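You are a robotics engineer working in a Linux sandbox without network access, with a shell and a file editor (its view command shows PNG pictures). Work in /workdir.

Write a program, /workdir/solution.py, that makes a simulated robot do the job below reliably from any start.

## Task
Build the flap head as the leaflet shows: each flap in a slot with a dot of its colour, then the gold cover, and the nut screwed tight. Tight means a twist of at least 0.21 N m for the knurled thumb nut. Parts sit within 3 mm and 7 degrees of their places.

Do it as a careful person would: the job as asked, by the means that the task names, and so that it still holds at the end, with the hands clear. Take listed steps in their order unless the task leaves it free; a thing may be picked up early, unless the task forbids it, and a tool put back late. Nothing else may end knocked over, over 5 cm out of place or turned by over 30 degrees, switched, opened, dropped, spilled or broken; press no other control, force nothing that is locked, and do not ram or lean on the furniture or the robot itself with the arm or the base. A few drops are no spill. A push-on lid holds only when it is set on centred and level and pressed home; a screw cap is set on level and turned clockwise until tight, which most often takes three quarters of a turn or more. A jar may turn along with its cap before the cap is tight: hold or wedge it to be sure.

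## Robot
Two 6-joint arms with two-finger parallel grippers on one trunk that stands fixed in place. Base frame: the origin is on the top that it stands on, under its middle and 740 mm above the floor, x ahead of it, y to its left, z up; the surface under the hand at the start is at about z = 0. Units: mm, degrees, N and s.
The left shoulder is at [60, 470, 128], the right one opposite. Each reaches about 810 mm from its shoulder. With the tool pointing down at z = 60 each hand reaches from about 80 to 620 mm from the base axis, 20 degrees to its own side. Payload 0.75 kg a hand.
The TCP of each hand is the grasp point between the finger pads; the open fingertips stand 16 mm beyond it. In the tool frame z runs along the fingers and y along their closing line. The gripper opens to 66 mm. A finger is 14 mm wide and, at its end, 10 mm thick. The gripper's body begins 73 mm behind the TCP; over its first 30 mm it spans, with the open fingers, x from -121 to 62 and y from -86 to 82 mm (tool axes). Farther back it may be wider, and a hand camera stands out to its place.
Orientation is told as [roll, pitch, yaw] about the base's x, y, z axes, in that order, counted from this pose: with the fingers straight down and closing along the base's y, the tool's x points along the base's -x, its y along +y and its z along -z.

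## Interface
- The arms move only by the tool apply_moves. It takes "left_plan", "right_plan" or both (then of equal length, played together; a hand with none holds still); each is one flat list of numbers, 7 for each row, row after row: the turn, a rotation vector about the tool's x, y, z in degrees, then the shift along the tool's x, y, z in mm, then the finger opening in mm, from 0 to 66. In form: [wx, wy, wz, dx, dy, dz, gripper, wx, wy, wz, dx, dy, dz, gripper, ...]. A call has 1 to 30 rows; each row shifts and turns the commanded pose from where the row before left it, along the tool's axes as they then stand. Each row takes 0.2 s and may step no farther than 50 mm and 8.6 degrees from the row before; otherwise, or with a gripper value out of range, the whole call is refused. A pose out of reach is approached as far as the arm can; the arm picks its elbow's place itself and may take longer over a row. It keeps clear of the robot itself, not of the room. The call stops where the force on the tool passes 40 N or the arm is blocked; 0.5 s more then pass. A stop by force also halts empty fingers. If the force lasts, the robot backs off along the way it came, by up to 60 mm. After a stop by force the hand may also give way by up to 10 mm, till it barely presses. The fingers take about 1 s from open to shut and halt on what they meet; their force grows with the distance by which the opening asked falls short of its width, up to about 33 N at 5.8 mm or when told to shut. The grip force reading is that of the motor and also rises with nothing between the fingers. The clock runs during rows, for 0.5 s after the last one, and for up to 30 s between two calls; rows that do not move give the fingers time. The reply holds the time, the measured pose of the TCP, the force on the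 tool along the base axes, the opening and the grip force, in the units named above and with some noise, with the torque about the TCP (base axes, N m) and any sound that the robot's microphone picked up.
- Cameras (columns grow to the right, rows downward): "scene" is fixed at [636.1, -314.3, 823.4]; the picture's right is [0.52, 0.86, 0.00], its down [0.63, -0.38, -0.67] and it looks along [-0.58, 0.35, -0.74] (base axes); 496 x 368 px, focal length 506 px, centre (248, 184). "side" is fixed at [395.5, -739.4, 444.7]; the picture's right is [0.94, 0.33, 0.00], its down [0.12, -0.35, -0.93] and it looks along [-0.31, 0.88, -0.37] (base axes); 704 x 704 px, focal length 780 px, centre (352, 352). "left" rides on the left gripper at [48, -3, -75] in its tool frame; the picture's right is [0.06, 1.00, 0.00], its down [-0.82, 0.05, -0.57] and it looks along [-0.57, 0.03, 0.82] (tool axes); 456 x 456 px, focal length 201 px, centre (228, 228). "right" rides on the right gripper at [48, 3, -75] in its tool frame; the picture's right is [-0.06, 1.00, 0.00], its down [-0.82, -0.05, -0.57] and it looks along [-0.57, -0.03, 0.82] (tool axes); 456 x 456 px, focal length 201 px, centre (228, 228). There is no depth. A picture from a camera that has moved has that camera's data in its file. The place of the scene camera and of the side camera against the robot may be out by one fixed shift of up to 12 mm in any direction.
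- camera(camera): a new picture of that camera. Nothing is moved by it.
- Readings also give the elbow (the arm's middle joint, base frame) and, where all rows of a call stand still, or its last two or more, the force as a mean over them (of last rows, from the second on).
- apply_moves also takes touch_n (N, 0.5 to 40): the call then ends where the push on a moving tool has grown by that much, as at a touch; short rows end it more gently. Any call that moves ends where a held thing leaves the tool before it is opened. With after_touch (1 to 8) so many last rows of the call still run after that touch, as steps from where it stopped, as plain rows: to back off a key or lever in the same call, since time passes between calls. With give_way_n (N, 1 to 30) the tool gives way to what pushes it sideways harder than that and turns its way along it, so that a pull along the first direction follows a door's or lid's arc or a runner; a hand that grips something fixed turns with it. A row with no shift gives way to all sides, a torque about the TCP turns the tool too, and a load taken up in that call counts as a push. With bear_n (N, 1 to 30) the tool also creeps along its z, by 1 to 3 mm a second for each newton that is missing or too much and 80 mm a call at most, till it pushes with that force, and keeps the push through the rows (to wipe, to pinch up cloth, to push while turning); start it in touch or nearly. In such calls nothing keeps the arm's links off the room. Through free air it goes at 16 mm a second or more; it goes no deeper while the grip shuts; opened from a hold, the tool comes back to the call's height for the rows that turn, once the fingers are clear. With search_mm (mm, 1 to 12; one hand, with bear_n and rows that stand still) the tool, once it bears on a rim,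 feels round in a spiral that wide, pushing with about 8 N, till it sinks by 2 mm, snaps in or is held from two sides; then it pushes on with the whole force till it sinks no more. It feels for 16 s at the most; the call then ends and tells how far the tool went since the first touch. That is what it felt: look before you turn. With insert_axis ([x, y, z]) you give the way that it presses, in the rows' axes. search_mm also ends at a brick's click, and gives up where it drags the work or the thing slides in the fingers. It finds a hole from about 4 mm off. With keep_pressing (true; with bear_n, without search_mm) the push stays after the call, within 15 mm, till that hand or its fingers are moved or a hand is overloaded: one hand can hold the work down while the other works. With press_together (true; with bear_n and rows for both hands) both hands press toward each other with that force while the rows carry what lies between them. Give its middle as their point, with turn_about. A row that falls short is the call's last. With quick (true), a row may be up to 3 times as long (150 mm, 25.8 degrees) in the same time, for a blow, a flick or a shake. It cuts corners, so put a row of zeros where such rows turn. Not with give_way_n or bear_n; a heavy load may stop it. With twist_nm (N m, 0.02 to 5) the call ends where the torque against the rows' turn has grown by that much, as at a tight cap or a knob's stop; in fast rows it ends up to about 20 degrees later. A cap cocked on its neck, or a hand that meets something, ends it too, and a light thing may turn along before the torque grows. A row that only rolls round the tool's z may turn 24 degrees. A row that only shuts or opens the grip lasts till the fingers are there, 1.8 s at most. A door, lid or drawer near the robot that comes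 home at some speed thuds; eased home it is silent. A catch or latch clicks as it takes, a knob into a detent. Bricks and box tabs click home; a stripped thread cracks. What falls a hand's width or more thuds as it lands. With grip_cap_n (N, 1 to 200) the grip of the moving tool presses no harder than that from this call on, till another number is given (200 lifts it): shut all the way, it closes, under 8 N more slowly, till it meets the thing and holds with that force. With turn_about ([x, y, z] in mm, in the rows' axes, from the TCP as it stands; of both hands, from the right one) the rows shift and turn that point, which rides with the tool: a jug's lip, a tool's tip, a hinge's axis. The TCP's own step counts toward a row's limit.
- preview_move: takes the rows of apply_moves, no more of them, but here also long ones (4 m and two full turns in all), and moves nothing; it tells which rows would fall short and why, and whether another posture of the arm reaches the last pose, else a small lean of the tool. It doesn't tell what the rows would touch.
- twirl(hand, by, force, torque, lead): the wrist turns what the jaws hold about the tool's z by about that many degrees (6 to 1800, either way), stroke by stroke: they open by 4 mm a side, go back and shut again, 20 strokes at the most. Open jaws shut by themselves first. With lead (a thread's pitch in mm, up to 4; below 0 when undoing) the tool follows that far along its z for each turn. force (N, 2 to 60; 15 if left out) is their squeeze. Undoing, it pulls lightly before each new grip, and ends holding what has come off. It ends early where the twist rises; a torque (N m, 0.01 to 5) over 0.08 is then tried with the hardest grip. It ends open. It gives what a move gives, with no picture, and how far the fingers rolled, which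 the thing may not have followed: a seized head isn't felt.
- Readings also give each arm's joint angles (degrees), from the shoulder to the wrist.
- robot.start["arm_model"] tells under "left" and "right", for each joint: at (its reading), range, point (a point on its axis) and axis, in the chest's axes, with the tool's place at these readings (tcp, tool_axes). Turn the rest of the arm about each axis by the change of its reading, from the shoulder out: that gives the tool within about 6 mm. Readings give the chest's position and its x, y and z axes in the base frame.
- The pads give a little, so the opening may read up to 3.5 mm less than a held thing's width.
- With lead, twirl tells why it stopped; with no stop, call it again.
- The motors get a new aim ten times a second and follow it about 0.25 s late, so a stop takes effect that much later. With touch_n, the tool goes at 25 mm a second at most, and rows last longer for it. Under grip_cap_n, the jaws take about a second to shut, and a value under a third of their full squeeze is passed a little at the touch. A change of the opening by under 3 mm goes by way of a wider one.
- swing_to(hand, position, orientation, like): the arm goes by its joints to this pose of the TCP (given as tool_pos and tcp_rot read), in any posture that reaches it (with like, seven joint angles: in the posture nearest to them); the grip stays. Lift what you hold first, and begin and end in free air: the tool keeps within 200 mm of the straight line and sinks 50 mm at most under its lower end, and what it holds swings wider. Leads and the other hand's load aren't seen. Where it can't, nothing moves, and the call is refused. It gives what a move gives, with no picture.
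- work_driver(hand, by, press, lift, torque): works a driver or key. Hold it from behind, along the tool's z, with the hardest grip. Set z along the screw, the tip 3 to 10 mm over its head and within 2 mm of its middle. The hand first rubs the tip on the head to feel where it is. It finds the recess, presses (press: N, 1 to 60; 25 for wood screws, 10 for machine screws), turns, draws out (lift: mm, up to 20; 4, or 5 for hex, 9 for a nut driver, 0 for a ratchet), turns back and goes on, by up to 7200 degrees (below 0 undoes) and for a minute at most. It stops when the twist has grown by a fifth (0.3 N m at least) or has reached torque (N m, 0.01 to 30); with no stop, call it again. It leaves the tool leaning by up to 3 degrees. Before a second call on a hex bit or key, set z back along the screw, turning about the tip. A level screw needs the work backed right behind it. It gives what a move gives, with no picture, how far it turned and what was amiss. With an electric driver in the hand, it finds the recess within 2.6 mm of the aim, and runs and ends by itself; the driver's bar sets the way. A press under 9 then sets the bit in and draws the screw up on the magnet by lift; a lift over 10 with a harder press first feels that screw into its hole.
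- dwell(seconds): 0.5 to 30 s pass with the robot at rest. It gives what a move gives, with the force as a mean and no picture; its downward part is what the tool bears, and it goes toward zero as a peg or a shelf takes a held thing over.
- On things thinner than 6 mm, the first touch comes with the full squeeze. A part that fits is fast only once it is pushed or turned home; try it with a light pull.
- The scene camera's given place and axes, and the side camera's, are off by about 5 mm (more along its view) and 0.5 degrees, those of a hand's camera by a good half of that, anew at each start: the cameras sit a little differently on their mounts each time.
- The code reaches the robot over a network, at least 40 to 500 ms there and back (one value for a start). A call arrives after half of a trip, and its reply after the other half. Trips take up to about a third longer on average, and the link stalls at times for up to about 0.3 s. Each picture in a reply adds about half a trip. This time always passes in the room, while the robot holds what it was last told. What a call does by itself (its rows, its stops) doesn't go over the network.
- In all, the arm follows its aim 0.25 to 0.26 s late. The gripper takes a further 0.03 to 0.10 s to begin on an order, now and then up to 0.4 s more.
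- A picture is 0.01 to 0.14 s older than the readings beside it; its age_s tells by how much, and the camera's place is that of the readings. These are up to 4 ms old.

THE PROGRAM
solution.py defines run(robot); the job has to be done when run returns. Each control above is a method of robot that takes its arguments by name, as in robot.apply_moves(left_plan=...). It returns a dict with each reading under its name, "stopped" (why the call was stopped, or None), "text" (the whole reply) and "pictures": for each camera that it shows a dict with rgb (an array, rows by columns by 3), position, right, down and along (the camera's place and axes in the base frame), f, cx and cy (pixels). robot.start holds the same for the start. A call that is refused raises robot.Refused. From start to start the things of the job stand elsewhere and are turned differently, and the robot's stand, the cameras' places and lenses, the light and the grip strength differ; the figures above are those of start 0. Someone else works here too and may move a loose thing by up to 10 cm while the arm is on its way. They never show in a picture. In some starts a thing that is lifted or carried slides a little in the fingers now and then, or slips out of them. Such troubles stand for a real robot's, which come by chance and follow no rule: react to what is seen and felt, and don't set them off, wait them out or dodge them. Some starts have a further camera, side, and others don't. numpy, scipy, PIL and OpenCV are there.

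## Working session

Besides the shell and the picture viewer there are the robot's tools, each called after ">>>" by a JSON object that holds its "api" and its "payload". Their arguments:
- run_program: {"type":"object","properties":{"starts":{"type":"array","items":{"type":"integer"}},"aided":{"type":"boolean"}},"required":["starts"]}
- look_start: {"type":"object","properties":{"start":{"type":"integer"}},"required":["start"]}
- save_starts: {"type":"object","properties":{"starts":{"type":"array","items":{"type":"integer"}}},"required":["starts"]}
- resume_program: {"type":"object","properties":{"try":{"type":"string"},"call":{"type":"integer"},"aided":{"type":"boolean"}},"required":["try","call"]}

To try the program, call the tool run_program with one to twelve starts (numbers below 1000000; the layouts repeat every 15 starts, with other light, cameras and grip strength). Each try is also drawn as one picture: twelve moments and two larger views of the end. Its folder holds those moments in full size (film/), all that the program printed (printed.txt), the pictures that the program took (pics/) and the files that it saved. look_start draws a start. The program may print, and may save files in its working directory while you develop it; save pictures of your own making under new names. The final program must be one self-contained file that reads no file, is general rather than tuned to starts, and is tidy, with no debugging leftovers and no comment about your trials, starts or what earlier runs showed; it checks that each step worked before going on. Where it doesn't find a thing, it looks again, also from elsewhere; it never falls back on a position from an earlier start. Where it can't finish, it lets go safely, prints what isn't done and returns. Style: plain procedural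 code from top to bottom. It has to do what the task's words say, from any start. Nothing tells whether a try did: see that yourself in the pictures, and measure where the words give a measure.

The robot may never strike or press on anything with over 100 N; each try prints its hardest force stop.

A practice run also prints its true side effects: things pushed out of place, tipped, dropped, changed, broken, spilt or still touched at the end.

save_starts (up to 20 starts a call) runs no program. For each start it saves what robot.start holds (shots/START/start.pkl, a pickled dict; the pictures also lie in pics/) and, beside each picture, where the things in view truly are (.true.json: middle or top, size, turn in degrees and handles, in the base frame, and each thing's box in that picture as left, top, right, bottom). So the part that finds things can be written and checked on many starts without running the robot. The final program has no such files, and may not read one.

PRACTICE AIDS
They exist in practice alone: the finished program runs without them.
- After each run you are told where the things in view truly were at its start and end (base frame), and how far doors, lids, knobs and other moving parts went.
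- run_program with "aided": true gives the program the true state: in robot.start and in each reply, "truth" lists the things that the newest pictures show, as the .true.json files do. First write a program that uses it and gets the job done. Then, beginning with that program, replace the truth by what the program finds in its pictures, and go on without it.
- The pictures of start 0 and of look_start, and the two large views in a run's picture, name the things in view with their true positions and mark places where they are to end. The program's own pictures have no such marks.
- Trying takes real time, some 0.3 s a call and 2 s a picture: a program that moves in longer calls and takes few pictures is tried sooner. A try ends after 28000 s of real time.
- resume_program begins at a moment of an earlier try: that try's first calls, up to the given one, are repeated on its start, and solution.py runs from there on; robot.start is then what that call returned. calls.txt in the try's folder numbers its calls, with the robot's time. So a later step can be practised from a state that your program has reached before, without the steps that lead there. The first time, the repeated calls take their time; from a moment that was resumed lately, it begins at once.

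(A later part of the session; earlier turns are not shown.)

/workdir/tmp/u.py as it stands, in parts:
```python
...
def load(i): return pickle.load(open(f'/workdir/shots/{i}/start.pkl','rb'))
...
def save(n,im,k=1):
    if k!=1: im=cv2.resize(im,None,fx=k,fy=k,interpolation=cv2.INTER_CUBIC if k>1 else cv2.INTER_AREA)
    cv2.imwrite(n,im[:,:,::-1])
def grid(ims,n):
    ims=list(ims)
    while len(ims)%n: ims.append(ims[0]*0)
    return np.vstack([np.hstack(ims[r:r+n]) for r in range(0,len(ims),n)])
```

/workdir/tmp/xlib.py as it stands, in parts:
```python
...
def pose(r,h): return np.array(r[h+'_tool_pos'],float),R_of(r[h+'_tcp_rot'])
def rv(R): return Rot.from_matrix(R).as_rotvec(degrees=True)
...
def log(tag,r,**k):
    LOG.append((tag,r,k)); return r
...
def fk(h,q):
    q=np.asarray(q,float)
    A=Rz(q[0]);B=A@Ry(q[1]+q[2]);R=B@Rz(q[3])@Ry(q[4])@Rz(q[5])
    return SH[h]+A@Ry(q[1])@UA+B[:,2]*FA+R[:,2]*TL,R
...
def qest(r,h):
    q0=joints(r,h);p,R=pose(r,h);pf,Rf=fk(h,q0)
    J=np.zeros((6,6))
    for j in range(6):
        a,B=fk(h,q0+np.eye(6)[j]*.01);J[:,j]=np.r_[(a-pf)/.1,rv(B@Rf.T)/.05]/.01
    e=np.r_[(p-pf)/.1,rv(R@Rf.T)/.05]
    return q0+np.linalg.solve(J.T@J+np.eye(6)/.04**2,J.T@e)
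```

>>> {"api": "run_program", "payload": {"starts": [0,5,9]}}

```text
start 0: the program ran to its end; ended at 105 s after 139 calls; force stops 0; side effects: none; picture: runs/005_start0/film.png
truly, at the start (base frame, mm): red abrasive flap middle [70.0, -176.0, 26.0], turned -175.0 degrees; green abrasive flap middle [137.0, -217.0, 26.0], turned -175.0 degrees; blue abrasive flap middle [6.0, -181.0, 26.0], turned -175.0 degrees; red abrasive flap middle [130.0, -125.0, 26.0], turned -175.0 degrees; green abrasive flap middle [66.0, -130.0, 26.0], turned -175.0 degrees; blue abrasive flap middle [73.0, -222.0, 26.0], turned -175.0 degrees; red abrasive flap middle [10.0, -227.0, 26.0], turned -175.0 degrees; green abrasive flap middle [2.0, -135.0, 26.0], turned -175.0 degrees; blue abrasive flap middle [134.0, -171.0, 26.0], turned -175.0 degrees; gold cover disc middle [174.0, 181.0, 5.0], turned 63.0 degrees; knurled thumb nut middle [56.0, 106.0, 8.0], turned 79.0 degrees; sample clevis pin middle [155.0, 630.0, 38.0], turned 110.0 degrees; black pin block middle [155.0, 630.0, 9.0], turned 86.0 degrees; cream flap holder middle [70.0, -176.0, 8.0], turned 95.0 degrees
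truly, at the end (base frame, mm): red abrasive flap middle [70.0, -176.0, 26.0], turned -175.0 degrees; green abrasive flap middle [137.0, -217.0, 26.0], turned -175.0 degrees; blue abrasive flap middle [6.0, -181.0, 26.0], turned -175.0 degrees; red abrasive flap middle [130.0, -125.0, 26.0], turned -175.0 degrees; green abrasive flap middle [66.0, -130.0, 26.0], turned -175.0 degrees; blue abrasive flap middle [73.0, -222.0, 26.0], turned -175.0 degrees; red abrasive flap middle [10.0, -227.0, 26.0], turned -175.0 degrees; green abrasive flap middle [2.0, -135.0, 26.0], turned -175.0 degrees; blue abrasive flap middle [134.0, -171.0, 26.0], turned -175.0 degrees; gold cover disc middle [174.0, 181.0, 5.0], turned 63.0 degrees; knurled thumb nut middle [56.0, 106.0, 8.0], turned 79.0 degrees; cream flap holder middle [70.0, -176.0, 8.0], turned 95.0 degrees; sample clevis pin middle [155.0, 630.0, 38.0], turned 110.0 degrees; black pin block middle [155.0, 630.0, 9.0], turned 86.0 degrees; leaflet middle [-196.0, -62.0, 133.0], turned 100.0 degrees

start 5: the program ran to its end; ended at 112 s after 139 calls; force stops 0; side effects: none; picture: runs/005_start5/film.png
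truly, at the start (base frame, mm): red abrasive flap middle [99.0, -161.0, 26.0], turned -172.0 degrees; green abrasive flap middle [168.0, -198.0, 26.0], turned -172.0 degrees; blue abrasive flap middle [35.0, -169.0, 26.0], turned -172.0 degrees; red abrasive flap middle [156.0, -106.0, 26.0], turned -172.0 degrees; green abrasive flap middle [93.0, -115.0, 26.0], turned -172.0 degrees; blue abrasive flap middle [105.0, -206.0, 26.0], turned -172.0 degrees; red abrasive flap middle [42.0, -215.0, 26.0], turned -172.0 degrees; green abrasive flap middle [29.0, -124.0, 26.0], turned -172.0 degrees; blue abrasive flap middle [162.0, -152.0, 26.0], turned -172.0 degrees; gold cover disc middle [271.0, 227.0, 5.0], turned 78.0 degrees; knurled thumb nut middle [114.0, 149.0, 8.0], turned 94.0 degrees; sample clevis pin middle [155.0, 630.0, 38.0], turned 110.0 degrees; black pin block middle [155.0, 630.0, 9.0], turned 86.0 degrees; cream flap holder middle [99.0, -161.0, 8.0], turned 98.0 degrees
truly, at the end (base frame, mm): red abrasive flap middle [99.0, -161.0, 26.0], turned -172.0 degrees; green abrasive flap middle [168.0, -198.0, 26.0], turned -172.0 degrees; blue abrasive flap middle [35.0, -169.0, 26.0], turned -172.0 degrees; red abrasive flap middle [156.0, -106.0, 26.0], turned -172.0 degrees; green abrasive flap middle [93.0, -115.0, 26.0], turned -172.0 degrees; blue abrasive flap middle [105.0, -206.0, 26.0], turned -172.0 degrees; red abrasive flap middle [42.0, -215.0, 26.0], turned -172.0 degrees; green abrasive flap middle [29.0, -124.0, 26.0], turned -172.0 degrees; blue abrasive flap middle [162.0, -152.0, 26.0], turned -172.0 degrees; gold cover disc middle [271.0, 227.0, 5.0], turned 78.0 degrees; knurled thumb nut middle [114.0, 149.0, 8.0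], turned 94.0 degrees; cream flap holder middle [99.0, -161.0, 8.0], turned 98.0 degrees; sample clevis pin middle [155.0, 630.0, 38.0], turned 110.0 degrees; black pin block middle [155.0, 630.0, 9.0], turned 86.0 degrees; leaflet middle [-169.0, -4.0, 133.0], turned 86.0 degrees

start 9: the program ran to its end; ended at 116 s after 139 calls; force stops 0; side effects: none; picture: runs/005_start9/film.png
truly, at the start (base frame, mm): red abrasive flap middle [91.0, -163.0, 26.0], turned 159.0 degrees; green abrasive flap middle [135.0, -229.0, 26.0], turned 159.0 degrees; blue abrasive flap middle [32.0, -140.0, 26.0], turned 159.0 degrees; red abrasive flap middle [168.0, -143.0, 26.0], turned 159.0 degrees; green abrasive flap middle [108.0, -120.0, 26.0], turned 159.0 degrees; blue abrasive flap middle [75.0, -206.0, 26.0], turned 159.0 degrees; red abrasive flap middle [15.0, -183.0, 26.0], turned 159.0 degrees; green abrasive flap middle [48.0, -97.0, 26.0], turned 159.0 degrees; blue abrasive flap middle [151.0, -186.0, 26.0], turned 159.0 degrees; gold cover disc middle [106.0, 297.0, 5.0], turned 73.0 degrees; knurled thumb nut middle [68.0, 224.0, 8.0], turned 120.0 degrees; new element middle [165.0, -580.0, 15.0], turned 90.0 degrees; sample clevis pin middle [105.0, 680.0, 38.0], turned 110.0 degrees
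truly, at the end (base frame, mm): red abrasive flap middle [91.0, -163.0, 26.0], turned 159.0 degrees; green abrasive flap middle [135.0, -229.0, 26.0], turned 159.0 degrees; blue abrasive flap middle [32.0, -140.0, 26.0], turned 159.0 degrees; red abrasive flap middle [168.0, -143.0, 26.0], turned 159.0 degrees; green abrasive flap middle [108.0, -120.0, 26.0], turned 159.0 degrees; blue abrasive flap middle [75.0, -206.0, 26.0], turned 159.0 degrees; red abrasive flap middle [15.0, -183.0, 26.0], turned 159.0 degrees; green abrasive flap middle [48.0, -97.0, 26.0], turned 159.0 degrees; blue abrasive flap middle [151.0, -186.0, 26.0], turned 159.0 degrees; gold cover disc middle [106.0, 297.0, 5.0], turned 73.0 degrees; knurled thumb nut middle [68.0, 224.0, 8.0], turned 120.0 degrees; cream flap holder middle [92.0, -163.0, 8.0], turned 69.0 degrees; sample clevis pin middle [105.0, 680.0, 38.0], turned 110.0 degrees
```

```bash
ls /workdir/runs; python3 -c "import matplotlib"
```

```text
002_start7
003_start0
004_start0
005_start0
005_start5
005_start9Traceback (most recent call last):
  File "<string>", line 1, in <module>
    import matplotlib
ModuleNotFoundError: No module named 'matplotlib'
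```

```bash
cd /workdir/tmp && cat > k2.py <<'E'
from xlib import *
from cal import *
import cal
def plot(series,w=300,h=220):
    im=np.full((h,w,3),255,np.uint8)
    A=np.vstack(series);lo=A.min(0);hi=A.max(0)
    for s,c in zip(series,[(200,0,0),(0,150,0),(0,0,220)]):
        P=((s-lo)/(hi-lo+1e-9)*[w-20,-(h-30)]+[10,h-10]).astype(np.int32);cv2.polylines(im,[P],False,c,1,cv2.LINE_AA)
        for p in P: cv2.circle(im,tuple(p),1,c,-1)
    cv2.putText(im,f'x {lo[0]:.2f}..{hi[0]:.2f} y {lo[1]:.2f}..{hi[1]:.2f}',(3,12),0,.42,(0,0,0),1)
    cv2.rectangle(im,(0,0),(w-1,h-1),(150,150,150));return im
S1=[];S2=[]
for st in (0,5,9):
    L=pickle.load(open(f'../runs/005_start{st}/log.pkl','rb'))
    M=[(t,k['q'],qest(r,'right')) for t,r,k in L if t!='cam']
    sw=[m for m in M if m[0] in('sweep','hold')]
    S1.append([np.array([[i,c[j]-q[j]] for i,(t,c,q) in enumerate(sw)]) for j in range(6)])
    ju=[(M[i][1]-M[i-1][2],M[i][2]-M[i-1][2]) for i in range(len(M)) if M[i][0]=='jump']
    S2.append([np.array(sorted([[c[j],q[j]] for c,q in ju])) for j in range(6)])
    print(st,'move on centring',np.std([M[i][2]-M[i-1][2] for i in range(len(M)) if M[i][0]=='centre'][1:],0))
save('z.png',grid([plot([s[j] for s in S1]) for j in range(6)]+[plot([s[j] for s in S2]) for j in range(6)],6))
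E
python3 k2.py
```

```text
0 move on centring [0.04 0.03 0.11 0.05 0.13 0.04]
5 move on centring [0.07 0.49 1.46 0.16 0.85 0.12]
9 move on centring [0.03 0.07 0.24 0.15 0.23 0.06]
```

View /workdir/tmp/z.png

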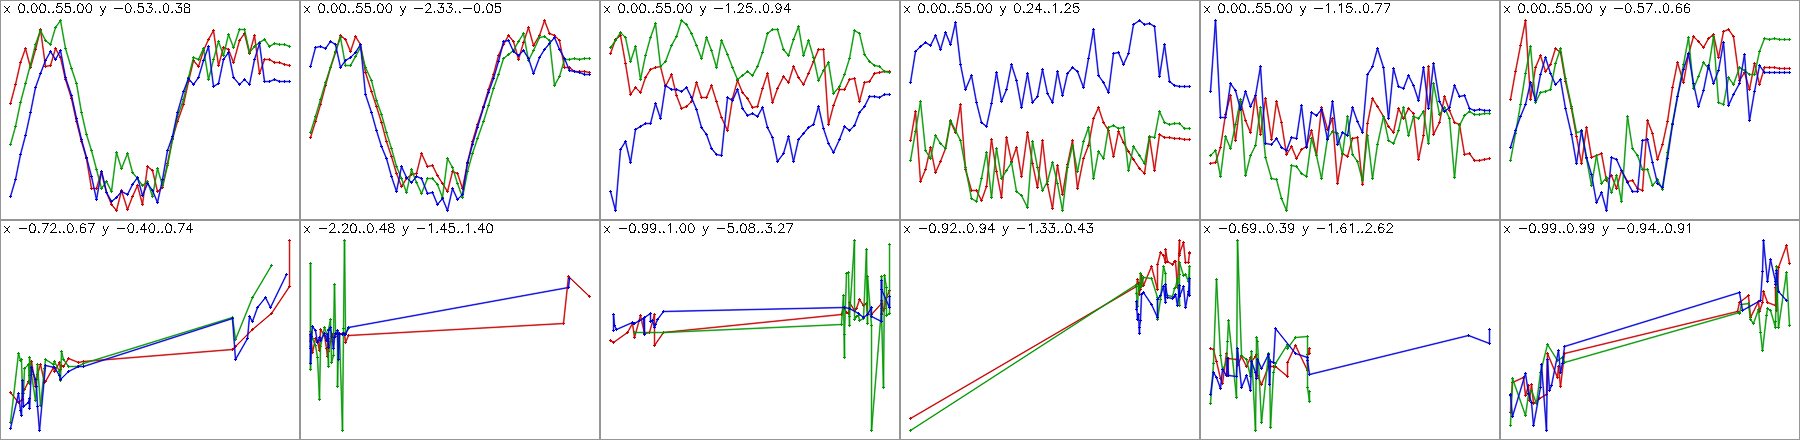

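```bash
cd /workdir/tmp && cat > k3.py <<'E'
from xlib import *
import sys
L=pickle.load(open(f'../runs/005_start5/log.pkl','rb'))
M=[(t,k['q'],qest(r,'right'),r) for t,r,k in L if t!='cam']
for t,c,q,r in M[12:32]+M[52:58]+M[80:104]:
    print(t[:3],r['clock'],c[:5],(c-q),fk('right',c)[0]-pose(r,'right')[0],r['right_ft_force'],r['stopped'] or '')
E
python3 k3.py | sed -E 's/ +/ /g'; tail -3 ../runs/005_start5/calls.txt | cut -c1-300
```

```text
swe 14.4 [76.86 40.38 48.59 1.35 94.5 ] [ 0.24 -0.62 0.46 0.46 -0.62 0.28] [-3.57 1.54 3.27] [-0.9, -5.2, -0.1] 
swe 15.2 [76.76 40.18 48.43 1.2 94.38] [ 0.15 -0.78 0.65 0.3 -0.83 0.1 ] [-2.14 1.26 3.68] [-3.3, -14.3, -3.2] 
swe 16.0 [76.66 39.98 48.27 1.05 94.26] [ 0.07 -1.01 0.76 0.28 -0.85 -0.07] [-1.52 0.86 5.41] [-1.4, -5.5, -2.1] 
swe 16.9 [76.56 39.78 48.11 0.9 94.14] [-0.06 -1.18 0.94 0.4 -1.04 -0.06] [-0.69 0.65 5.95] [-1.9, -10.8, -3.5] 
swe 17.8 [76.46 39.58 47.95 0.75 94.02] [-0.17 -1.4 0.89 0.54 -1.15 -0.24] [-0.07 1.01 8.3 ] [-2.7, -7.5, -2.8] 
swe 18.8 [76.36 39.38 47.79 0.6 93.9 ] [-0.24 -1.6 0.78 0.3 -0.7 -0.42] [ 1.16 -0.44 10.77] [0.5, 4.4, -1.3] 
swe 19.6 [76.26 39.18 47.63 0.45 93.78] [-0.33 -1.8 0.65 0.56 -0.71 -0.22] [ 1.18 -0.11 13.34] [0.7, 5.0, -1.2] 
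swe 20.4 [76.16 38.98 47.47 0.3 93.66] [-0.43 -1.95 0.5 0.41 -0.79 -0.4 ] [ 2.7 0.2 15.53] [-0.3, -1.5, -3.5] 
swe 21.4 [76.06 38.78 47.31 0.15 93.54] [-0.39 -2.12 0.74 0.45 -0.82 -0.36] [ 2.02 -0.4 15.94] [1.9, 9.3, -0.6] 
swe 22.3 [75.96 38.58 47.15 0. 93.42] [-0.44 -1.84 0.59 0.49 -0.43 -0.46] [ 2.14 -1.43 14.15] [4.8, 18.0, 3.1] 
swe 23.3 [75.86 38.38 46.99 -0.15 93.3 ] [-0.25 -2. 0.4 0.34 -0.6 -0.35] [ 1.26 0.03 16.58] [-0.2, 4.2, -2.2] 
swe 24.2 [75.76 38.18 46.83 -0.3 93.18] [-0.33 -2.14 0.71 0.32 -0.83 -0.52] [ 1.98 -0.44 16.31] [2.3, 11.1, -1.4] 
swe 25.0 [75.66 37.98 46.67 -0.45 93.06] [-0.26 -1.95 0.55 0.25 -0.43 0.03] [ 1.29 -1.22 15.46] [2.2, 14.8, 1.7] 
swe 25.8 [75.56 37.78 46.51 -0.6 92.94] [-0.35 -1.95 0.39 0.6 -0.36 -0.17] [ 1. -1.02 16.33] [2.8, 14.0, 1.3] 
swe 26.6 [75.46 37.58 46.35 -0.75 92.82] [-0.38 -2.02 0.25 0.46 -0.38 -0.22] [ 1.81 -0.84 17.7 ] [1.5, 8.6, -1.3] 
swe 27.6 [75.36 37.38 46.19 -0.9 92.7 ] [-0.41 -2.18 0.31 0.34 -0.59 -0.31] [ 2.62 -0.58 18.99] [-0.3, 1.5, -4.3] 
swe 28.6 [75.26 37.18 46.03 -1.05 92.58] [-0.39 -1.71 0.35 0.39 -0.21 -0.31] [ 1.93 -1.83 14.28] [0.9, 8.6, -0.1] 
swe 29.4 [75.16 36.98 45.87 -1.2 92.46] [-0.46 -1.82 0.31 0.49 -0.59 -0.41] [ 2.63 -0.71 15.69] [-1.0, 0.6, -3.2] 
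swe 30.2 [75.06 36.78 45.71 -1.35 92.34] [-0.33 -2.01 0.41 0.38 -0.67 -0.38] [ 1.73 -0.61 16.91] [-0.6, -1.5, -3.4] 
swe 31.0 [74.96 36.58 45.55 -1.5 92.22] [-0.41 -2.18 0.57 0.24 -0.85 -0.44] [ 2.93 -0.92 17.74] [-0.7, 1.2, -3.8] 
hol 49.2 [76.96 40.58 48.75 1.5 94.62] [ 0.25 -0.53 0.46 0.69 -0.16 0.53] [-4.8 0.1 2.57] [2.6, 4.9, 3.2] 
hol 50.0 [76.96 40.58 48.75 1.5 94.62] [ 0.27 -0.51 0.42 0.7 -0.19 0.54] [-4.9 0.5 2.67] [0.9, 3.9, 3.0] 
hol 50.9 [76.96 40.58 48.75 1.5 94.62] [ 0.26 -0.52 0.41 0.7 -0.19 0.53] [-4.8 0.5 2.77] [1.9, 3.2, 2.5] 
hol 51.7 [76.96 40.58 48.75 1.5 94.62] [ 0.26 -0.51 0.35 0.67 -0.18 0.53] [-4.7 0.6 2.97] [2.2, 3.5, 2.5] 
hol 52.6 [76.96 40.58 48.75 1.5 94.62] [ 0.25 -0.52 0.34 0.67 -0.17 0.53] [-4.6 0.6 3.07] [0.7, 3.3, 2.2] 
cen 53.5 [76.71 40.25 48.41 0.83 94.79] [-0.02 -0.85 0.4 0.43 -0.6 -0.06] [-1.04 1.12 5.74] [-2.0, -7.1, -1.9] 
jum 76.1 [ 75.52 39.55 36.6 -4.39 106. ] [-0.32 -2.04 0.89 0.49 -0.42 0.37] [ 0.62 -2.92 13.99] [4.6, 19.8, 4.3] 
cen 77.0 [ 75.84 40.74 35.71 -4.88 106.42] [-0.01 -0.75 0.72 0.42 -0.7 -0.08] [-1.17 0.33 3.06] [-3.5, -16.7, -5.0] 
jum 77.8 [ 76.23 39.43 35.7 -4.47 106.44] [ 0.1 -2.14 0.81 0.85 -0.56 -0.39] [-4.11 -1.16 15.21] [2.0, 7.6, 0.9] 
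cen 78.8 [ 76.13 40.72 34.89 -5.32 107. ] [-0.03 -0.73 0.63 0.41 -0.59 0.11] [-1.08 0.16 3.36] [-4.8, -15.0, -5.4] 
jum 80.0 [ 75.49 39.53 34.97 -4.84 106.93] [-0.48 -1.91 1.17 0.8 -0.71 -0.12] [ 1.17 -2.66 11.25] [1.8, 9.9, 1.3] 
cen 80.8 [ 75.97 40.59 33.8 -5.63 107.64] [ 0.06 -1.32 1.9 0.45 -1.35 0. ] [-1.93 -0.19 2.42] [-2.9, -14.0, -5.1] 
jum 81.7 [ 75.3 39.72 32.87 -5.23 108.35] [-0.55 -2.2 1. 0.78 -0.39 0.41] [ 1.47 -4.19 14.91] [2.1, 11.0, 1.3] 
cen 82.5 [ 75.85 41.07 31.88 -6.01 108.75] [ 0.02 -0.82 0.48 0.59 -0.17 -0. ] [-2.31 -0.8 4.88] [1.7, 4.2, 2.0] 
jum 83.7 [ 76.41 39.86 32.08 -5.85 108.4 ] [-0.01 -1.99 1.56 0.58 -0.88 0.44] [-2.22 -2.14 10.29] [3.1, 9.7, 3.3] 
cen 84.7 [ 76.42 41. 30.52 -6.43 109.28] [-0.03 -1.58 2.25 0.44 -1.49 -0.05] [-1.07 -0.86 3.21] [-3.3, -15.9, -6.6] 
jum 85.6 [ 75.98 40.71 29.14 -6.24 110.24] [-0.43 -1.94 1.35 0.55 -0.67 -0.28] [ 1.48 -3.44 10.92] [0.7, 5.2, 0.3] 
cen 86.5 [ 76.41 41.8 27.78 -6.79 110.92] [-0. -1.12 1.45 0.41 -0.92 -0.03] [-1.29 -0.42 3.04] [-3.0, -14.9, -5.7] 
jum 87.7 [ 76.03 40.96 27.28 -6.46 111.17] [-0.37 -2.68 4.18 0.86 -2.41 0.84] [ 0.38 -2.54 4.05] [0.5, 4.1, 2.5] 
cen 88.9 [ 76.39 42.79 23.11 -7.32 113.58] [-0.03 -2.1 3.45 0.58 -1.97 0.08] [-1.48 -0.99 2.58] [-2.7, -11.0, -4.0] 
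jum 89.7 [ 75.87 43.03 20.53 -7.23 114.97] [-0.52 -3.27 5.95 0.6 -3.2 0.77] [ 3.07 -2.28 1.92] [-1.0, -5.7, 0.2] 
cen 90.9 [ 76.39 45.44 14.58 -7.83 118.17] [ 0.03 -1.39 1.09 0.16 -0.28 0.02] [-1.4 -2.57 7.66] [1.1, 2.8, 0.4] 
jum 91.9 [ 75.81 44.64 14.16 -7.06 117.83] [-0.57 -3.25 2.58 1.02 -1.46 0.96] [ 1.41 -4.26 17.57] [0.5, 2.2, -2.3] 
cen 92.8 [ 76.38 47.04 11.58 -8.09 119.28] [-0.1 0.93 -3.32 0.63 1.48 -0.07] [-1.41 -0.1 6.45] [0.0, -6.1, -1.6] 
jum 93.9 [ 75.98 44.18 15.91 -7.85 117.31] [-0.52 -1.13 -2.08 1.04 0.94 0.53] [ 0.42 -3.79 19.57] [3.3, 12.0, 2.5] 
cen 94.7 [ 76.5 44.47 17.99 -8.89 116.37] [-0.18 -1.75 1.79 0.84 -1.42 0.41] [-0.57 -0.04 7.36] [-1.6, -8.5, -2.7] 
jum 96.2 [ 76.01 44.33 16.95 -9.01 117.27] [-0.69 -0.44 -2.53 0.82 1.09 0.37] [ 2.84 -2.9 15.35] [-1.2, -3.9, -3.5] 
cen 97.2 [ 76.7 43.92 19.48 -9.83 116.18] [-0.12 -1.39 -0.92 0.68 0.4 0.17] [-1.67 -2.46 16.61] [3.7, 12.5, 2.9] 
jum 98.1 [ 76.14 43.12 21.33 -9.79 115.09] [-0.74 -1.64 -0.73 1.03 0.33 0.91] [ 2.55 -4.05 17.85] [3.7, 16.5, 4.0] 
cen 98.9 [ 76.88 43.91 22.06 -10.82 114.76] [-0.09 -0.69 -0.27 0.7 -0.36 0.33] [-1.14 0.98 7.23] [-2.1, -13.6, -4.4] 
137 110.4 s apply_moves
138 111.2 s apply_moves
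139 112.4 s apply_moves
```

```bash
cd /workdir/tmp && cat > k4.py <<'E'
from xlib import *
exec(open('k2.py').read().split('S1=[]')[0])
def jac(h,q):
    pf,Rf=fk(h,q);J=np.zeros((6,6))
    for j in range(6):
        a,B=fk(h,q+np.eye(6)[j]*.01);J[:,j]=np.r_[(a-pf)/1000,np.radians(rv(B@Rf.T))]/np.radians(.01)
    return J
ims=[];im2=[]
A=[]
for st in (0,5,9):
    L=pickle.load(open(f'../runs/005_start{st}/log.pkl','rb'))
    M=[(t,k['q'],qest(r,'right'),r) for t,r,k in L if t in('sweep','hold')]
    e=np.array([c-q for t,c,q,r in M]);tau=np.array([jac('right',q).T@np.r_[r['right_ft_force'],r['right_ft_torque']] for t,c,q,r in M])
    A.append((e,tau))
    print(st,[np.polyfit(e[:,j],tau[:,j],1) for j in range(6)],[round(np.corrcoef(e[:,j],tau[:,j])[0,1],2) for j in range(6)])
    print(np.array([r['clock'] for t,c,q,r in M[1:30]])-np.array([r['clock'] for t,c,q,r in M[:29]]))
n=np.arange(len(e))
save('z.png',grid([plot([np.c_[n,tau[:,j]] for e,tau in A]) for j in range(6)],6))
E
python3 k4.py
```

```text
0 [array([-0.91, -0.06]), array([-0.91, -0.69]), array([ 0.33, -0.02]), array([-0.65,  0.3 ]), array([-2.9 , -1.16]), array([-0.22,  0.02])] [np.float64(-0.7), np.float64(-0.47), np.float64(0.03), np.float64(-0.43), np.float64(-0.42), np.float64(-0.85)]
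[0.9 0.8 0.7 0.8 0.8 0.9 0.9 1.  0.7 0.8 0.9 0.9 0.8 0.7 0.8 0.9 1.  0.7 0.8 0.8 0.9 0.8 0.8 0.7 0.8 1.  0.8 0.8 0.8]
5 [array([-0.84, -0.04]), array([-0.99, -1.04]), array([ 1.38, -0.94]), array([-0.79,  0.39]), array([-1.98, -1.11]), array([-0.23, -0.  ])] [np.float64(-0.65), np.float64(-0.5), np.float64(0.14), np.float64(-0.59), np.float64(-0.36), np.float64(-0.88)]
[0.9 0.9 0.8 0.9 0.8 1.  0.8 0.8 0.9 0.9 1.  0.8 0.8 0.9 0.9 1.  0.8 0.8 1.  0.9 1.  0.9 0.8 0.8 0.8 1.  1.  0.8 0.8]
9 [array([-0.62, -0.06]), array([-0.6 , -0.34]), array([0.32, 0.42]), array([-0.54,  0.5 ]), array([-1.02,  0.07]), array([-0.22, -0.01])] [np.float64(-0.43), np.float64(-0.37), np.float64(0.05), np.float64(-0.46), np.float64(-0.17), np.float64(-0.85)]
[1.  0.9 0.8 0.8 1.  1.2 0.8 1.  0.9 0.8 1.1 0.9 0.8 0.9 0.9 1.1 0.9 0.8 0.9 0.8 1.1 0.9 0.8 0.9 0.8 1.1 0.9 0.8 0.9]
```

View /workdir/tmp/z.png

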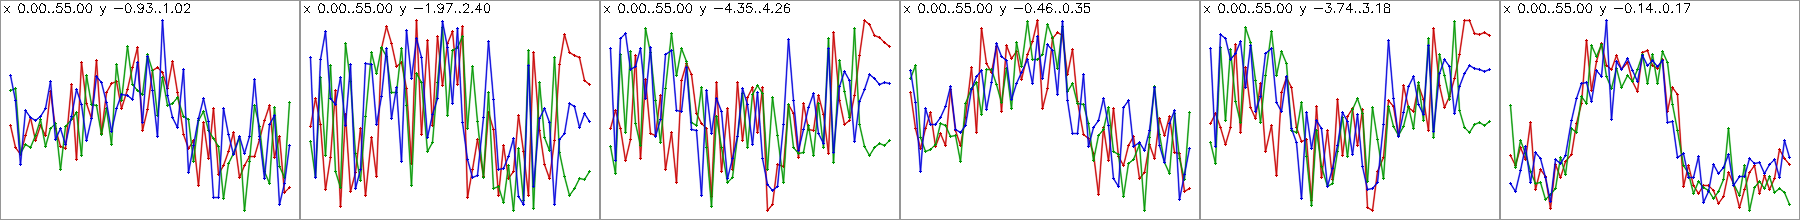

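```bash
mkdir -p /workdir/src && cd /workdir/src && cat > 10_geometry.py <<'E'
import cv2
import numpy as np
from scipy.spatial import ConvexHull
from scipy.spatial.transform import Rotation


# ---------------------------------------------------------------- geometry (mm, degrees)

def turn(vector):
    """The 4 x 4 pose of a turn by a rotation vector."""
    pose = np.eye(4)
    pose[:3, :3] = cv2.Rodrigues(np.radians(np.asarray(vector, float)))[0]
    return pose


def rx(angle):
    return turn([angle, 0, 0])


def ry(angle):
    return turn([0, angle, 0])


def rz(angle):
    return turn([0, 0, angle])


def shift(x, y, z):
    pose = np.eye(4)
    pose[:3, 3] = x, y, z
    return pose


def inv(pose):
    return np.linalg.inv(pose)


def carry(pose, points):
    return np.asarray(points, float) @ pose[:3, :3].T + pose[:3, 3]


def turn_of(pose):
    return Rotation.from_matrix(pose[:3, :3]).as_rotvec(degrees=True)


def as_step(pose):
    """A pose as six numbers: rotation vector, then shift."""
    return np.r_[turn_of(pose), pose[:3, 3]]


def from_step(step):
    return shift(*step[3:]) @ turn(step[:3])


def placed(pose, position):
    """The same orientation at another position."""
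    moved = pose.copy()
    moved[:3, 3] = position
    return moved


def heading(vector):
    return float(np.degrees(np.arctan2(vector[1], vector[0])))


def wrap(angle):
    return (angle + 180) % 360 - 180


def norm(vector):
    return float(np.linalg.norm(vector))


def ring(radius, count, z=0.0, first=0.0, last=360.0):
    angles = np.radians(first + (np.arange(count) + 0.5) * (last - first) / count)
    return np.stack([radius * np.cos(angles), radius * np.sin(angles), np.full(count, z)], 1)


DOWN = ry(180)

E
cat > 20_models.py <<'E'

# ---------------------------------------------------------------- shapes of the parts
# An outline is an array of edge points: place (3), direction (3), a place just inside the
# surface (3), the kind of that surface and a weight. A solid is the planes of a convex body.

RED, GREEN, BLUE, GOLD, DARK, BRIGHT, VIVID, ANY = range(8)
NAMES = {RED: "red", GREEN: "green", BLUE: "blue"}

HUB_TOP, HUB_RADIUS, STUD_TOP, STUD_RADIUS = 74.6, 30.3, 99.8, 5.0
DOT_RING, DOT_RADIUS, PLATE_HALF, PLATE_TOP = 15.37, 4.0, 65.2, 8.0
SLOT_FLOOR, SLOT_BACK, SLOT_WIDE, SLOT_NECK = 40.0, 21.1, 5.77, 2.94
ROOT_RADIUS = 21.95
FLAP_LENGTH, FLAP_HEIGHT, PAD_HALF, PAD_START = 42.3, 34.9, 5.9, 13.5
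ROOT_WIDE, ROOT_NECK, NECK_START, COLLAR_START, COLLAR_END, COLLAR_HALF = 4.64, 2.04, 9.1, 11.2, 16.0, 3.9
COVER_RADIUS, COVER_HEIGHT, COVER_HOLE = 27.0, 9.0, 5.75
NUT_RADIUS, NUT_HEIGHT, NUT_HOLE, NUT_COLLAR = 15.5, 16.0, 5.0, 5.0


def line_edge(start, end, inside, kind, count, weight=1.0, margin=0.15):
    start, end = np.array(start, float), np.array(end, float)
    points = start + np.linspace(margin, 1 - margin, count)[:, None] * (end - start)
    along = np.tile((end - start) / norm(end - start), (count, 1))
    return np.c_[points, along, points + inside, np.full(count, kind), np.full(count, weight)]


def round_edge(centre, radius, kind, count, weight=1.0, first=0.0, last=360.0, side=1.0):
    out = ring(1.0, count, 0.0, first, last)
    points = centre + radius * out
    return np.c_[points, np.cross([0, 0, 1], out), points - side * out,
                 np.full(count, kind), np.full(count, weight)]


def moved_outline(pose, outline):
    return np.c_[carry(pose, outline[:, :3]), outline[:, 3:6] @ pose[:3, :3].T,
                 carry(pose, outline[:, 6:9]), outline[:, 9:]]


def prism(corners, low, high):
    return np.array([[x, y, z] for x, y, *_ in corners for z in (low, high)], float)


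def block(x0, x1, half, low, high):
    return prism([(x0, -half), (x0, half), (x1, half), (x1, -half)], low, high)


def solid(corners):
    return np.unique(ConvexHull(corners).equations.round(6), axis=0)


def moved_solids(pose, solids):
    return [planes @ inv(pose) for planes in solids]


# A flap's frame: origin under the middle of the root's back, x towards the pad, z up.
ROOT_BODY = prism([(0, -ROOT_WIDE), (0, ROOT_WIDE), (NECK_START, ROOT_NECK), (NECK_START, -ROOT_NECK)],
                  0, FLAP_HEIGHT)
COLLAR_BODY = block(COLLAR_START, COLLAR_END, COLLAR_HALF, 0, FLAP_HEIGHT)
PAD_BODY = block(PAD_START, FLAP_LENGTH - 0.3, PAD_HALF - 0.3, 0.6, FLAP_HEIGHT - 0.6)
FLAP_SOLIDS = [solid(body) for body in (
    ROOT_BODY, block(NECK_START - 1, COLLAR_START + 1, ROOT_NECK, 0, FLAP_HEIGHT), COLLAR_BODY, PAD_BODY)]
PAD_MIDDLE = PAD_BODY.mean(0)


def flap_outline(colour):
    top, pad, end = FLAP_HEIGHT, PAD_HALF - 0.3, FLAP_LENGTH - 0.3
    edges = []
    for z, pad_z, down in ((top, top - 0.6, -1), (0, 0.6, 1)):
        edges += [line_edge((0, -ROOT_WIDE, z), (0, ROOT_WIDE, z), (1, 0, down), DARK, 7, margin=0.2),
                  line_edge((COLLAR_END, -COLLAR_HALF, z), (COLLAR_END, COLLAR_HALF, z), (1, 0, 0), colour, 6,
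                            margin=0.25),
                  line_edge((end, 2 - pad, pad_z), (end, pad - 2, pad_z), (-1, 0, down), colour, 4, 0.5)]
        for s in (1, -1):
            edges += [line_edge((0, s * ROOT_WIDE, z), (NECK_START, s * ROOT_NECK, z), (0, -s, down), DARK, 5),
                      line_edge((COLLAR_END + 2, s * pad, pad_z), (end - 2, s * pad, pad_z), (0, -s, down),
                                colour, 8, 0.5, 0.05)]
    for s in (1, -1):
        edges += [line_edge((0, s * ROOT_WIDE, 0), (0, s * ROOT_WIDE, top), (1, -s, 0), DARK, 10, margin=0.1),
                  line_edge((end, s * pad, 1), (end, s * pad, top - 1), (-1, -s, 0), colour, 6, 0.5)]
    return np.vstack(edges)


FLAP_OUTLINES = {colour: flap_outline(colour) for colour in NAMES}

# The hub's frame: origin on the bench under the stud, x through slot 0, z up.
DOT_PLACES = np.array([carry(rz(40 * slot), [DOT_RING, 0, HUB_TOP]) for slot in range(9)])
HUB_SOLIDS = [solid(prism(ring(HUB_RADIUS, 18), SLOT_FLOOR, HUB_TOP)),
              solid(prism(ring(35.0, 18), SLOT_FLOOR - 4, SLOT_FLOOR)),
              solid(prism(ring(STUD_RADIUS + 0.6, 12), HUB_TOP, STUD_TOP)),
              solid(block(-PLATE_HALF, PLATE_HALF, PLATE_HALF, 0, PLATE_TOP))]


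def seat(slot):
    """The pose, in the hub's frame, of a flap that sits in this slot."""
    return rz(40 * slot) @ shift(ROOT_RADIUS, 0, HUB_TOP - FLAP_HEIGHT)


def dots_outline():
    return np.vstack([round_edge(place, DOT_RADIUS, VIVID, 14) for place in DOT_PLACES])


def teeth_outline(filled):
    edges = []
    for slot in range(9):
        part = [round_edge((0, 0, HUB_TOP), HUB_RADIUS, BRIGHT, 6, 0.6, 9, 31)]
        if slot not in filled:
            part += [line_edge((SLOT_BACK, s * SLOT_WIDE, HUB_TOP), (HUB_RADIUS - 0.15, s * SLOT_NECK, HUB_TOP),
                               (0, s, 0), BRIGHT, 4, 0.4, 0.25) for s in (1, -1)]
        edges.append(moved_outline(rz(40 * slot), np.vstack(part)))
    return np.vstack(edges)


def plate_outline():
    side = np.vstack([line_edge((PLATE_HALF, -PLATE_HALF, z), (PLATE_HALF, PLATE_HALF, z), (-1, 0, up), DARK, 30,
                                0.6, 0.04) for z, up in ((0, 1), (PLATE_TOP, -1))])
    return np.vstack([moved_outline(rz(90 * k), side) for k in range(4)])

E
cat > 30_vision.py <<'E'

# ---------------------------------------------------------------- pictures

def make_view(picture, gap=None):
    """A picture with its camera's pose and, for each kind of surface, a map that is high on it."""
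    camera = np.eye(4)
    camera[:3] = np.stack([picture[key] for key in ("right", "down", "along", "position")], 1)
    camera[:3, :3] = Rotation.from_matrix(camera[:3, :3]).as_matrix()
    rgb = np.asarray(picture["rgb"], np.float32)
    return {"rgb": rgb, "camera": camera, "f": picture["f"], "centre": np.array([picture["cx"], picture["cy"]]),
            "gap": gap, "hidden_by": []}


def project(view, points):
    """Pixels of points that are given in the camera's frame."""
    return points[..., :2] / np.maximum(points[..., 2:], 1.0) * view["f"] + view["centre"]


def pixels_of(view, points):
    return project(view, carry(inv(view["camera"]), points))


def sample(image, pixels, method=cv2.INTER_LINEAR):
    grid = (pixels - 0.5).astype(np.float32).reshape(-1, pixels.shape[-2], 2)
    values = cv2.remap(image, grid[..., 0], grid[..., 1], method, borderMode=cv2.BORDER_REPLICATE)
    return values.reshape(pixels.shape[:-1] + image.shape[2:])


def blocked(points, eye, solids):
    """Which points have one of the solids between them and the eye."""
    hit = np.zeros(len(points), bool)
    for planes in solids:
        height = points @ planes[:, :3].T + planes[:, 3] + 0.05
        slope = (eye - points) @ planes[:, :3].T
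        cut = -height / np.where(np.abs(slope) < 1e-9, 1e-9, slope)
        hit |= np.where(slope < 0, cut, 0).max(1).clip(0) < np.where(slope >= 0, cut, 1).min(1)
    return hit


def visible(view, pose, points, solids=()):
    """Which points of a thing at this pose lie in the picture with nothing in front of them."""
    local = inv(view["camera"]) @ pose
    pixels = project(view, carry(local, points))
    inside = (pixels > 3).all(1) & (pixels < np.array(view["rgb"].shape[1::-1]) - 3).all(1)
    inside &= carry(local, points)[:, 2] > 15
    screens = list(solids) + moved_solids(inv(pose), view["hidden_by"])
    inside[inside] = ~blocked(points[inside], inv(local)[:3, 3], screens)
    return inside


def strengths(rgb):
    """For each kind of surface, a measure that is linear in the colour and high on it."""
    r, g, b = np.moveaxis(rgb, -1, 0)
    grey = (r + g + b) / 3
    return np.stack([r - g, g - 0.65 * (r + b), b - r, r - b, -grey, grey, rgb.max(-1) - rgb.min(-1), 0 * grey])


def find_edges(view, pixels, normals, kinds, reach):
    """Along each normal, the offset of the likeliest edge and how clear it is (0 to 1)."""
    steps = np.arange(-reach - 1, reach + 1.01, 0.25)
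    line = pixels[:, None] + steps[:, None] * normals[:, None]
    across = (normals[:, ::-1] * [1, -1])[:, None]
    profile = sum(sample(view["rgb"], line + side * across, cv2.INTER_CUBIC) for side in (-0.9, 0, 0.9)) / 3
    each = np.arange(len(pixels))
    surface = strengths(profile)[kinds, each]
    change = np.linalg.norm(profile[:, 6:] - profile[:, :-6], axis=2)
    drop = np.where(kinds[:, None] == ANY, 0.5 * change, surface[:, :-6] - surface[:, 6:])
    steps = steps[3:-3]
    peak = (change[:, 1:-1] >= change[:, 2:]) & (change[:, 1:-1] >= change[:, :-2])
    score = np.sqrt(drop[:, 1:-1].clip(0)) * peak * np.exp(-(steps[1:-1] / reach) ** 2)
    best = score.argmax(1) + 1
    before, top, after = (change[each, best + k] for k in (-1, 0, 1))
    offset = steps[best] + 0.125 * (before - after) / np.minimum(before - 2 * top + after, -1e-6)
    return offset, (score.max(1) > 0) * np.clip((drop[each, best] - 3) / 20, 0, 1)


def fit_outline(view, pose, outline, solids, reaches, prior, spread, pivot=(0, 0, 0)):
    """Moves a thing till its outline lies on the picture's edges.

    The pose is also drawn to the prior, which is known to within spread (three turns and three
    shifts about the pivot, in the thing's axes). Returns the pose and the share of the visible
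    outline that lies on an edge.
    """
    to_pivot = shift(*pivot)
    to_camera = inv(view["camera"])
    share = 0.0
    for reach in reaches:
        edge = outline[visible(view, pose, outline[:, :3], solids)]
        if len(edge) < 10:
            return pose, 0.0
        pixels, ahead, inner = (project(view, carry(to_camera @ pose, points)) for points in (
            edge[:, :3], edge[:, :3] + 0.1 * edge[:, 3:6], edge[:, 6:9]))
        normals = (ahead - pixels)[:, ::-1] * [1, -1]
        normals /= np.linalg.norm(normals, axis=1, keepdims=True) + 1e-9
        normals *= np.where(((pixels - inner) * normals).sum(1) < 0, -1, 1)[:, None]
        crease = creases(edge, inv(to_camera @ pose)[:3, 3], solids)
        offset, clear = find_edges(view, pixels, normals, np.where(crease, ANY, edge[:, 9]).astype(int), reach)
        found = pixels + offset[:, None] * normals
        weight = clear * edge[:, 10] * np.where(crease, 0.3, 1)
        arms = edge[:, :3] - pivot
        for _ in range(4):
            local = to_camera @ pose
            points = carry(local, edge[:, :3])
            miss = ((project(view, points) - found) * normals).sum(1)
            pull = np.c_[normals, -(normals * points[:, :2]).sum(1) / points[:, 2]] * view["f"] / points[:, 2:]
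            pull = pull @ local[:3, :3]
            slopes = np.c_[np.radians(np.cross(arms, pull)), pull]
            trust = weight / (1 + (miss / (0.22 * reach)) ** 2) ** 2 / (0.3 + 0.1 * reach) ** 2
            hold = 1 / np.asarray(spread, float) ** 2
            drift = as_step(inv(prior @ to_pivot) @ pose @ to_pivot)
            step = np.linalg.solve(slopes.T @ (slopes * trust[:, None]) + np.diag(hold),
                                   -slopes.T @ (trust * miss) - hold * drift)
            pose = pose @ to_pivot @ from_step(step) @ inv(to_pivot)
        counted = edge[:, 10] * ~crease
        share = float((counted * (clear > 0.15) * (np.abs(miss) < 0.7)).sum() / max(counted.sum(), 8))
    return pose, share


def creases(edge, eye, solids):
    """Which edge points lie between two visible faces of one body."""
    inward = edge[:, 6:9] - edge[:, :3]
    bevelled = np.abs(inward).sum(1) > 1.9
    sight = eye - edge[:, :3]
    sight /= np.linalg.norm(sight, axis=1, keepdims=True)
    behind = edge[:, :3] - 0.6 * sight
    within = np.zeros(len(edge), bool)
    for planes in solids:
        within |= (behind @ planes[:, :3].T + planes[:, 3] < -0.03).all(1)
    return bevelled & within

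E
cd /workdir/tmp && cat > lib.py <<'E'
import glob,pickle,json,time
for _f in sorted(glob.glob('/workdir/src/[0-9]*.py')): exec(compile(open(_f).read(),_f,'exec'))
np.set_printoptions(precision=2,suppress=True,linewidth=170)
from u import save,grid
def overlay(view,items,k=2,gamma=1):
    im=cv2.resize((255*(view['rgb']/255)**gamma).astype(np.uint8),None,fx=k,fy=k,interpolation=cv2.INTER_CUBIC)
    for pose,outline,solids in items:
        e=outline[visible(view,pose,outline[:,:3],solids)]
        for u,v in pixels_of(view,carry(pose,e[:,:3])): cv2.circle(im,(int((u*k-.5)*16),int((v*k-.5)*16)),12,(255,255,0),-1,cv2.LINE_AA,4)
    return im
E
cat > k5.py <<'E'
from lib import *
import xlib
O=np.vstack([dots_outline(),teeth_outline([]),plate_outline()])
for st,h0 in ((0,(157,22)),):
    L=pickle.load(open(f'../runs/005_start{st}/log.pkl','rb'))
    T=shift(*h0,0);first=True
    for i,(t,r,k) in enumerate(L):
        if t!='cam':continue
        v=make_view(r['pictures']['right'])
        t0=time.time()
        if first: T=shift(*h0,HUB_TOP)@turn([-1.2,-2.5,0])@shift(0,0,-HUB_TOP)
        T,sh=fit_outline(v,T,O,HUB_SOLIDS,[8,6,4,3,2,1.5] if first else [4,3,2,1.5],T,[3,3,3,10,10,10],(0,0,HUB_TOP));first=False
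        tcp=xlib.pose(L[i-1][1],'right')[0]
        if i<3: ref=carry(inv(T),tcp-[0,0,30])
        print(L[i-1][0],round(sh,2),turn_of(T),carry(T,ref),carry(T,[0,0,HUB_TOP]),L[i-1][2]['q']-xlib.qest(L[i-1][1],'right'))
print(time.time()-t0)
E
python3 k5.py | sed -E 's/ +/ /g'
```

```text
go 1.0 [-1.21 -2.61 -0.08] [190.8 48.1 106.5] [158.26 21.01 72.89] [-0.01 -0.58 0.36 0.39 -0.84 0.15]
sweep 1.0 [-1.2 -2.58 -0.07] [190.59 48.18 106.6 ] [158.03 21.09 73. ] [-0.02 -1.46 0.56 0.61 -0.68 0.15]
sweep 1.0 [-1.23 -2.63 0.02] [190.43 48.36 106.8 ] [157.95 21.2 73.19] [ 0.24 -0.44 0.16 0.44 -0.45 0.35]
sweep 1.0 [-1.19 -2.58 0.12] [189.79 48.69 107.06] [157.32 21.5 73.47] [ 0.2 -0.34 0.41 0.8 -0.39 0.45]
sweep 1.0 [-1.19 -2.65 0.09] [190.06 48.61 107.06] [157.63 21.44 73.42] [-0.28 -1.51 -0.06 0.36 -0.59 -0.04]
sweep 1.0 [-1.06 -2.64 -0.05] [190.51 48.33 107.25] [158.01 21.31 73.56] [-0.5 -1.91 0.18 0.49 -0.35 -0.35]
sweep 1.0 [-1.2 -2.57 -0.14] [190.7 47.92 106.41] [158.11 20.88 72.82] [-0.41 -1.91 0.25 0.36 -0.89 -0.44]
sweep 0.98 [-1.17 -2.63 -0.21] [191.09 47.79 106.3 ] [158.51 20.8 72.67] [-0.42 -2.07 0.16 0.32 -0.89 -0.15]
sweep 0.99 [-1.2 -2.61 -0.17] [191.23 47.95 106.24] [158.65 20.92 72.63] [ 0.08 -0.88 0.23 0.58 -0.31 0.43]
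sweep 1.0 [-1.21 -2.58 -0.12] [190.72 47.88 106.53] [158.14 20.82 72.93] [ 0.33 -0.3 0.47 0.52 -0.18 0.56]
sweep 1.0 [-1.23 -2.6 -0.01] [190.56 48.44 106.81] [158.05 21.31 73.21] [ 0.28 -0.24 0.14 0.46 -0.27 0.27]
sweep 0.99 [-1.22 -2.65 0.13] [189.76 48.47 106.93] [157.34 21.26 73.31] [ 0.19 -0.62 0.22 0.62 -0.59 0.35]
jump 1.0 [-1.2 -2.68 0.03] [190.28 48.47 106.96] [157.84 21.33 73.31] [-0.45 -2.14 0.18 0.3 -0.72 -0.41]
jump 1.0 [-1.19 -2.68 0. ] [190.29 48.45 106.47] [157.83 21.33 72.82] [-0.49 -1.93 0.48 0.69 -0.27 -0.19]
jump 1.0 [-1.21 -2.67 -0.02] [190.24 48.36 106.65] [157.77 21.24 73.01] [-0.49 -1.87 0.43 0.58 -0.28 0.67]
jump 1.0 [-1.21 -2.67 -0.05] [190.72 48.51 106.44] [158.23 21.4 72.79] [-0.55 -1.8 0.45 0.58 -0.25 0.56]
jump 1.0 [-1.2 -2.67 -0.1 ] [190.65 48.42 106.4 ] [158.14 21.35 72.75] [-0.39 -2.02 0.1 0.61 -0.87 -0.22]
jump 1.0 [-1.19 -2.7 -0.06] [190.76 48.64 106.42] [158.28 21.55 72.76] [ 0.28 -1.69 -0.66 0.48 -0.13 -0.11]
jump 0.99 [-1.2 -2.68 -0.15] [190.75 48.32 106.43] [158.23 21.27 72.77] [-0.43 -1.86 0.85 0.49 -0.41 -0.15]
jump 1.0 [-1.11 -2.66 -0.17] [190.86 48.02 106.78] [158.31 21.04 73.1 ] [-0.08 -1.88 0.09 0.74 -0.56 -0.32]
jump 0.99 [-1.18 -2.68 -0.18] [191.12 48.35 106.38] [158.58 21.33 72.71] [-0.55 -2.01 0.68 0.55 -0.39 0.61]
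jump 0.99 [-1.19 -2.73 -0.09] [190.75 48.49 106.52] [158.28 21.42 72.84] [ 0.2 -1.95 0.6 0.44 -0.4 0.44]
0.06109166145324707
```

```bash
cd /workdir/tmp && cat > f1.py <<'E'
from lib import *
import u
L=pickle.load(open('../runs/003_start0/log.pkl','rb'))
pics=[r['pictures']['right'] for t,r,k in L if t=='cam' and 'right' in r['pictures']]
g=lambda im:(255*(im/255)**.55).astype(np.uint8)
a=g(pics[5]['rgb'][165:300,90:380]);b=g(pics[6]['rgb'][165:300,90:380])
c=g(u.load(5)['pictures']['side']['rgb'][40:310,80:480])
c=cv2.resize(c,(400,270))
save('z.png',np.hstack([np.vstack([a,b]),c]),2.6)
E
python3 f1.py
```

```text
(no output)
```

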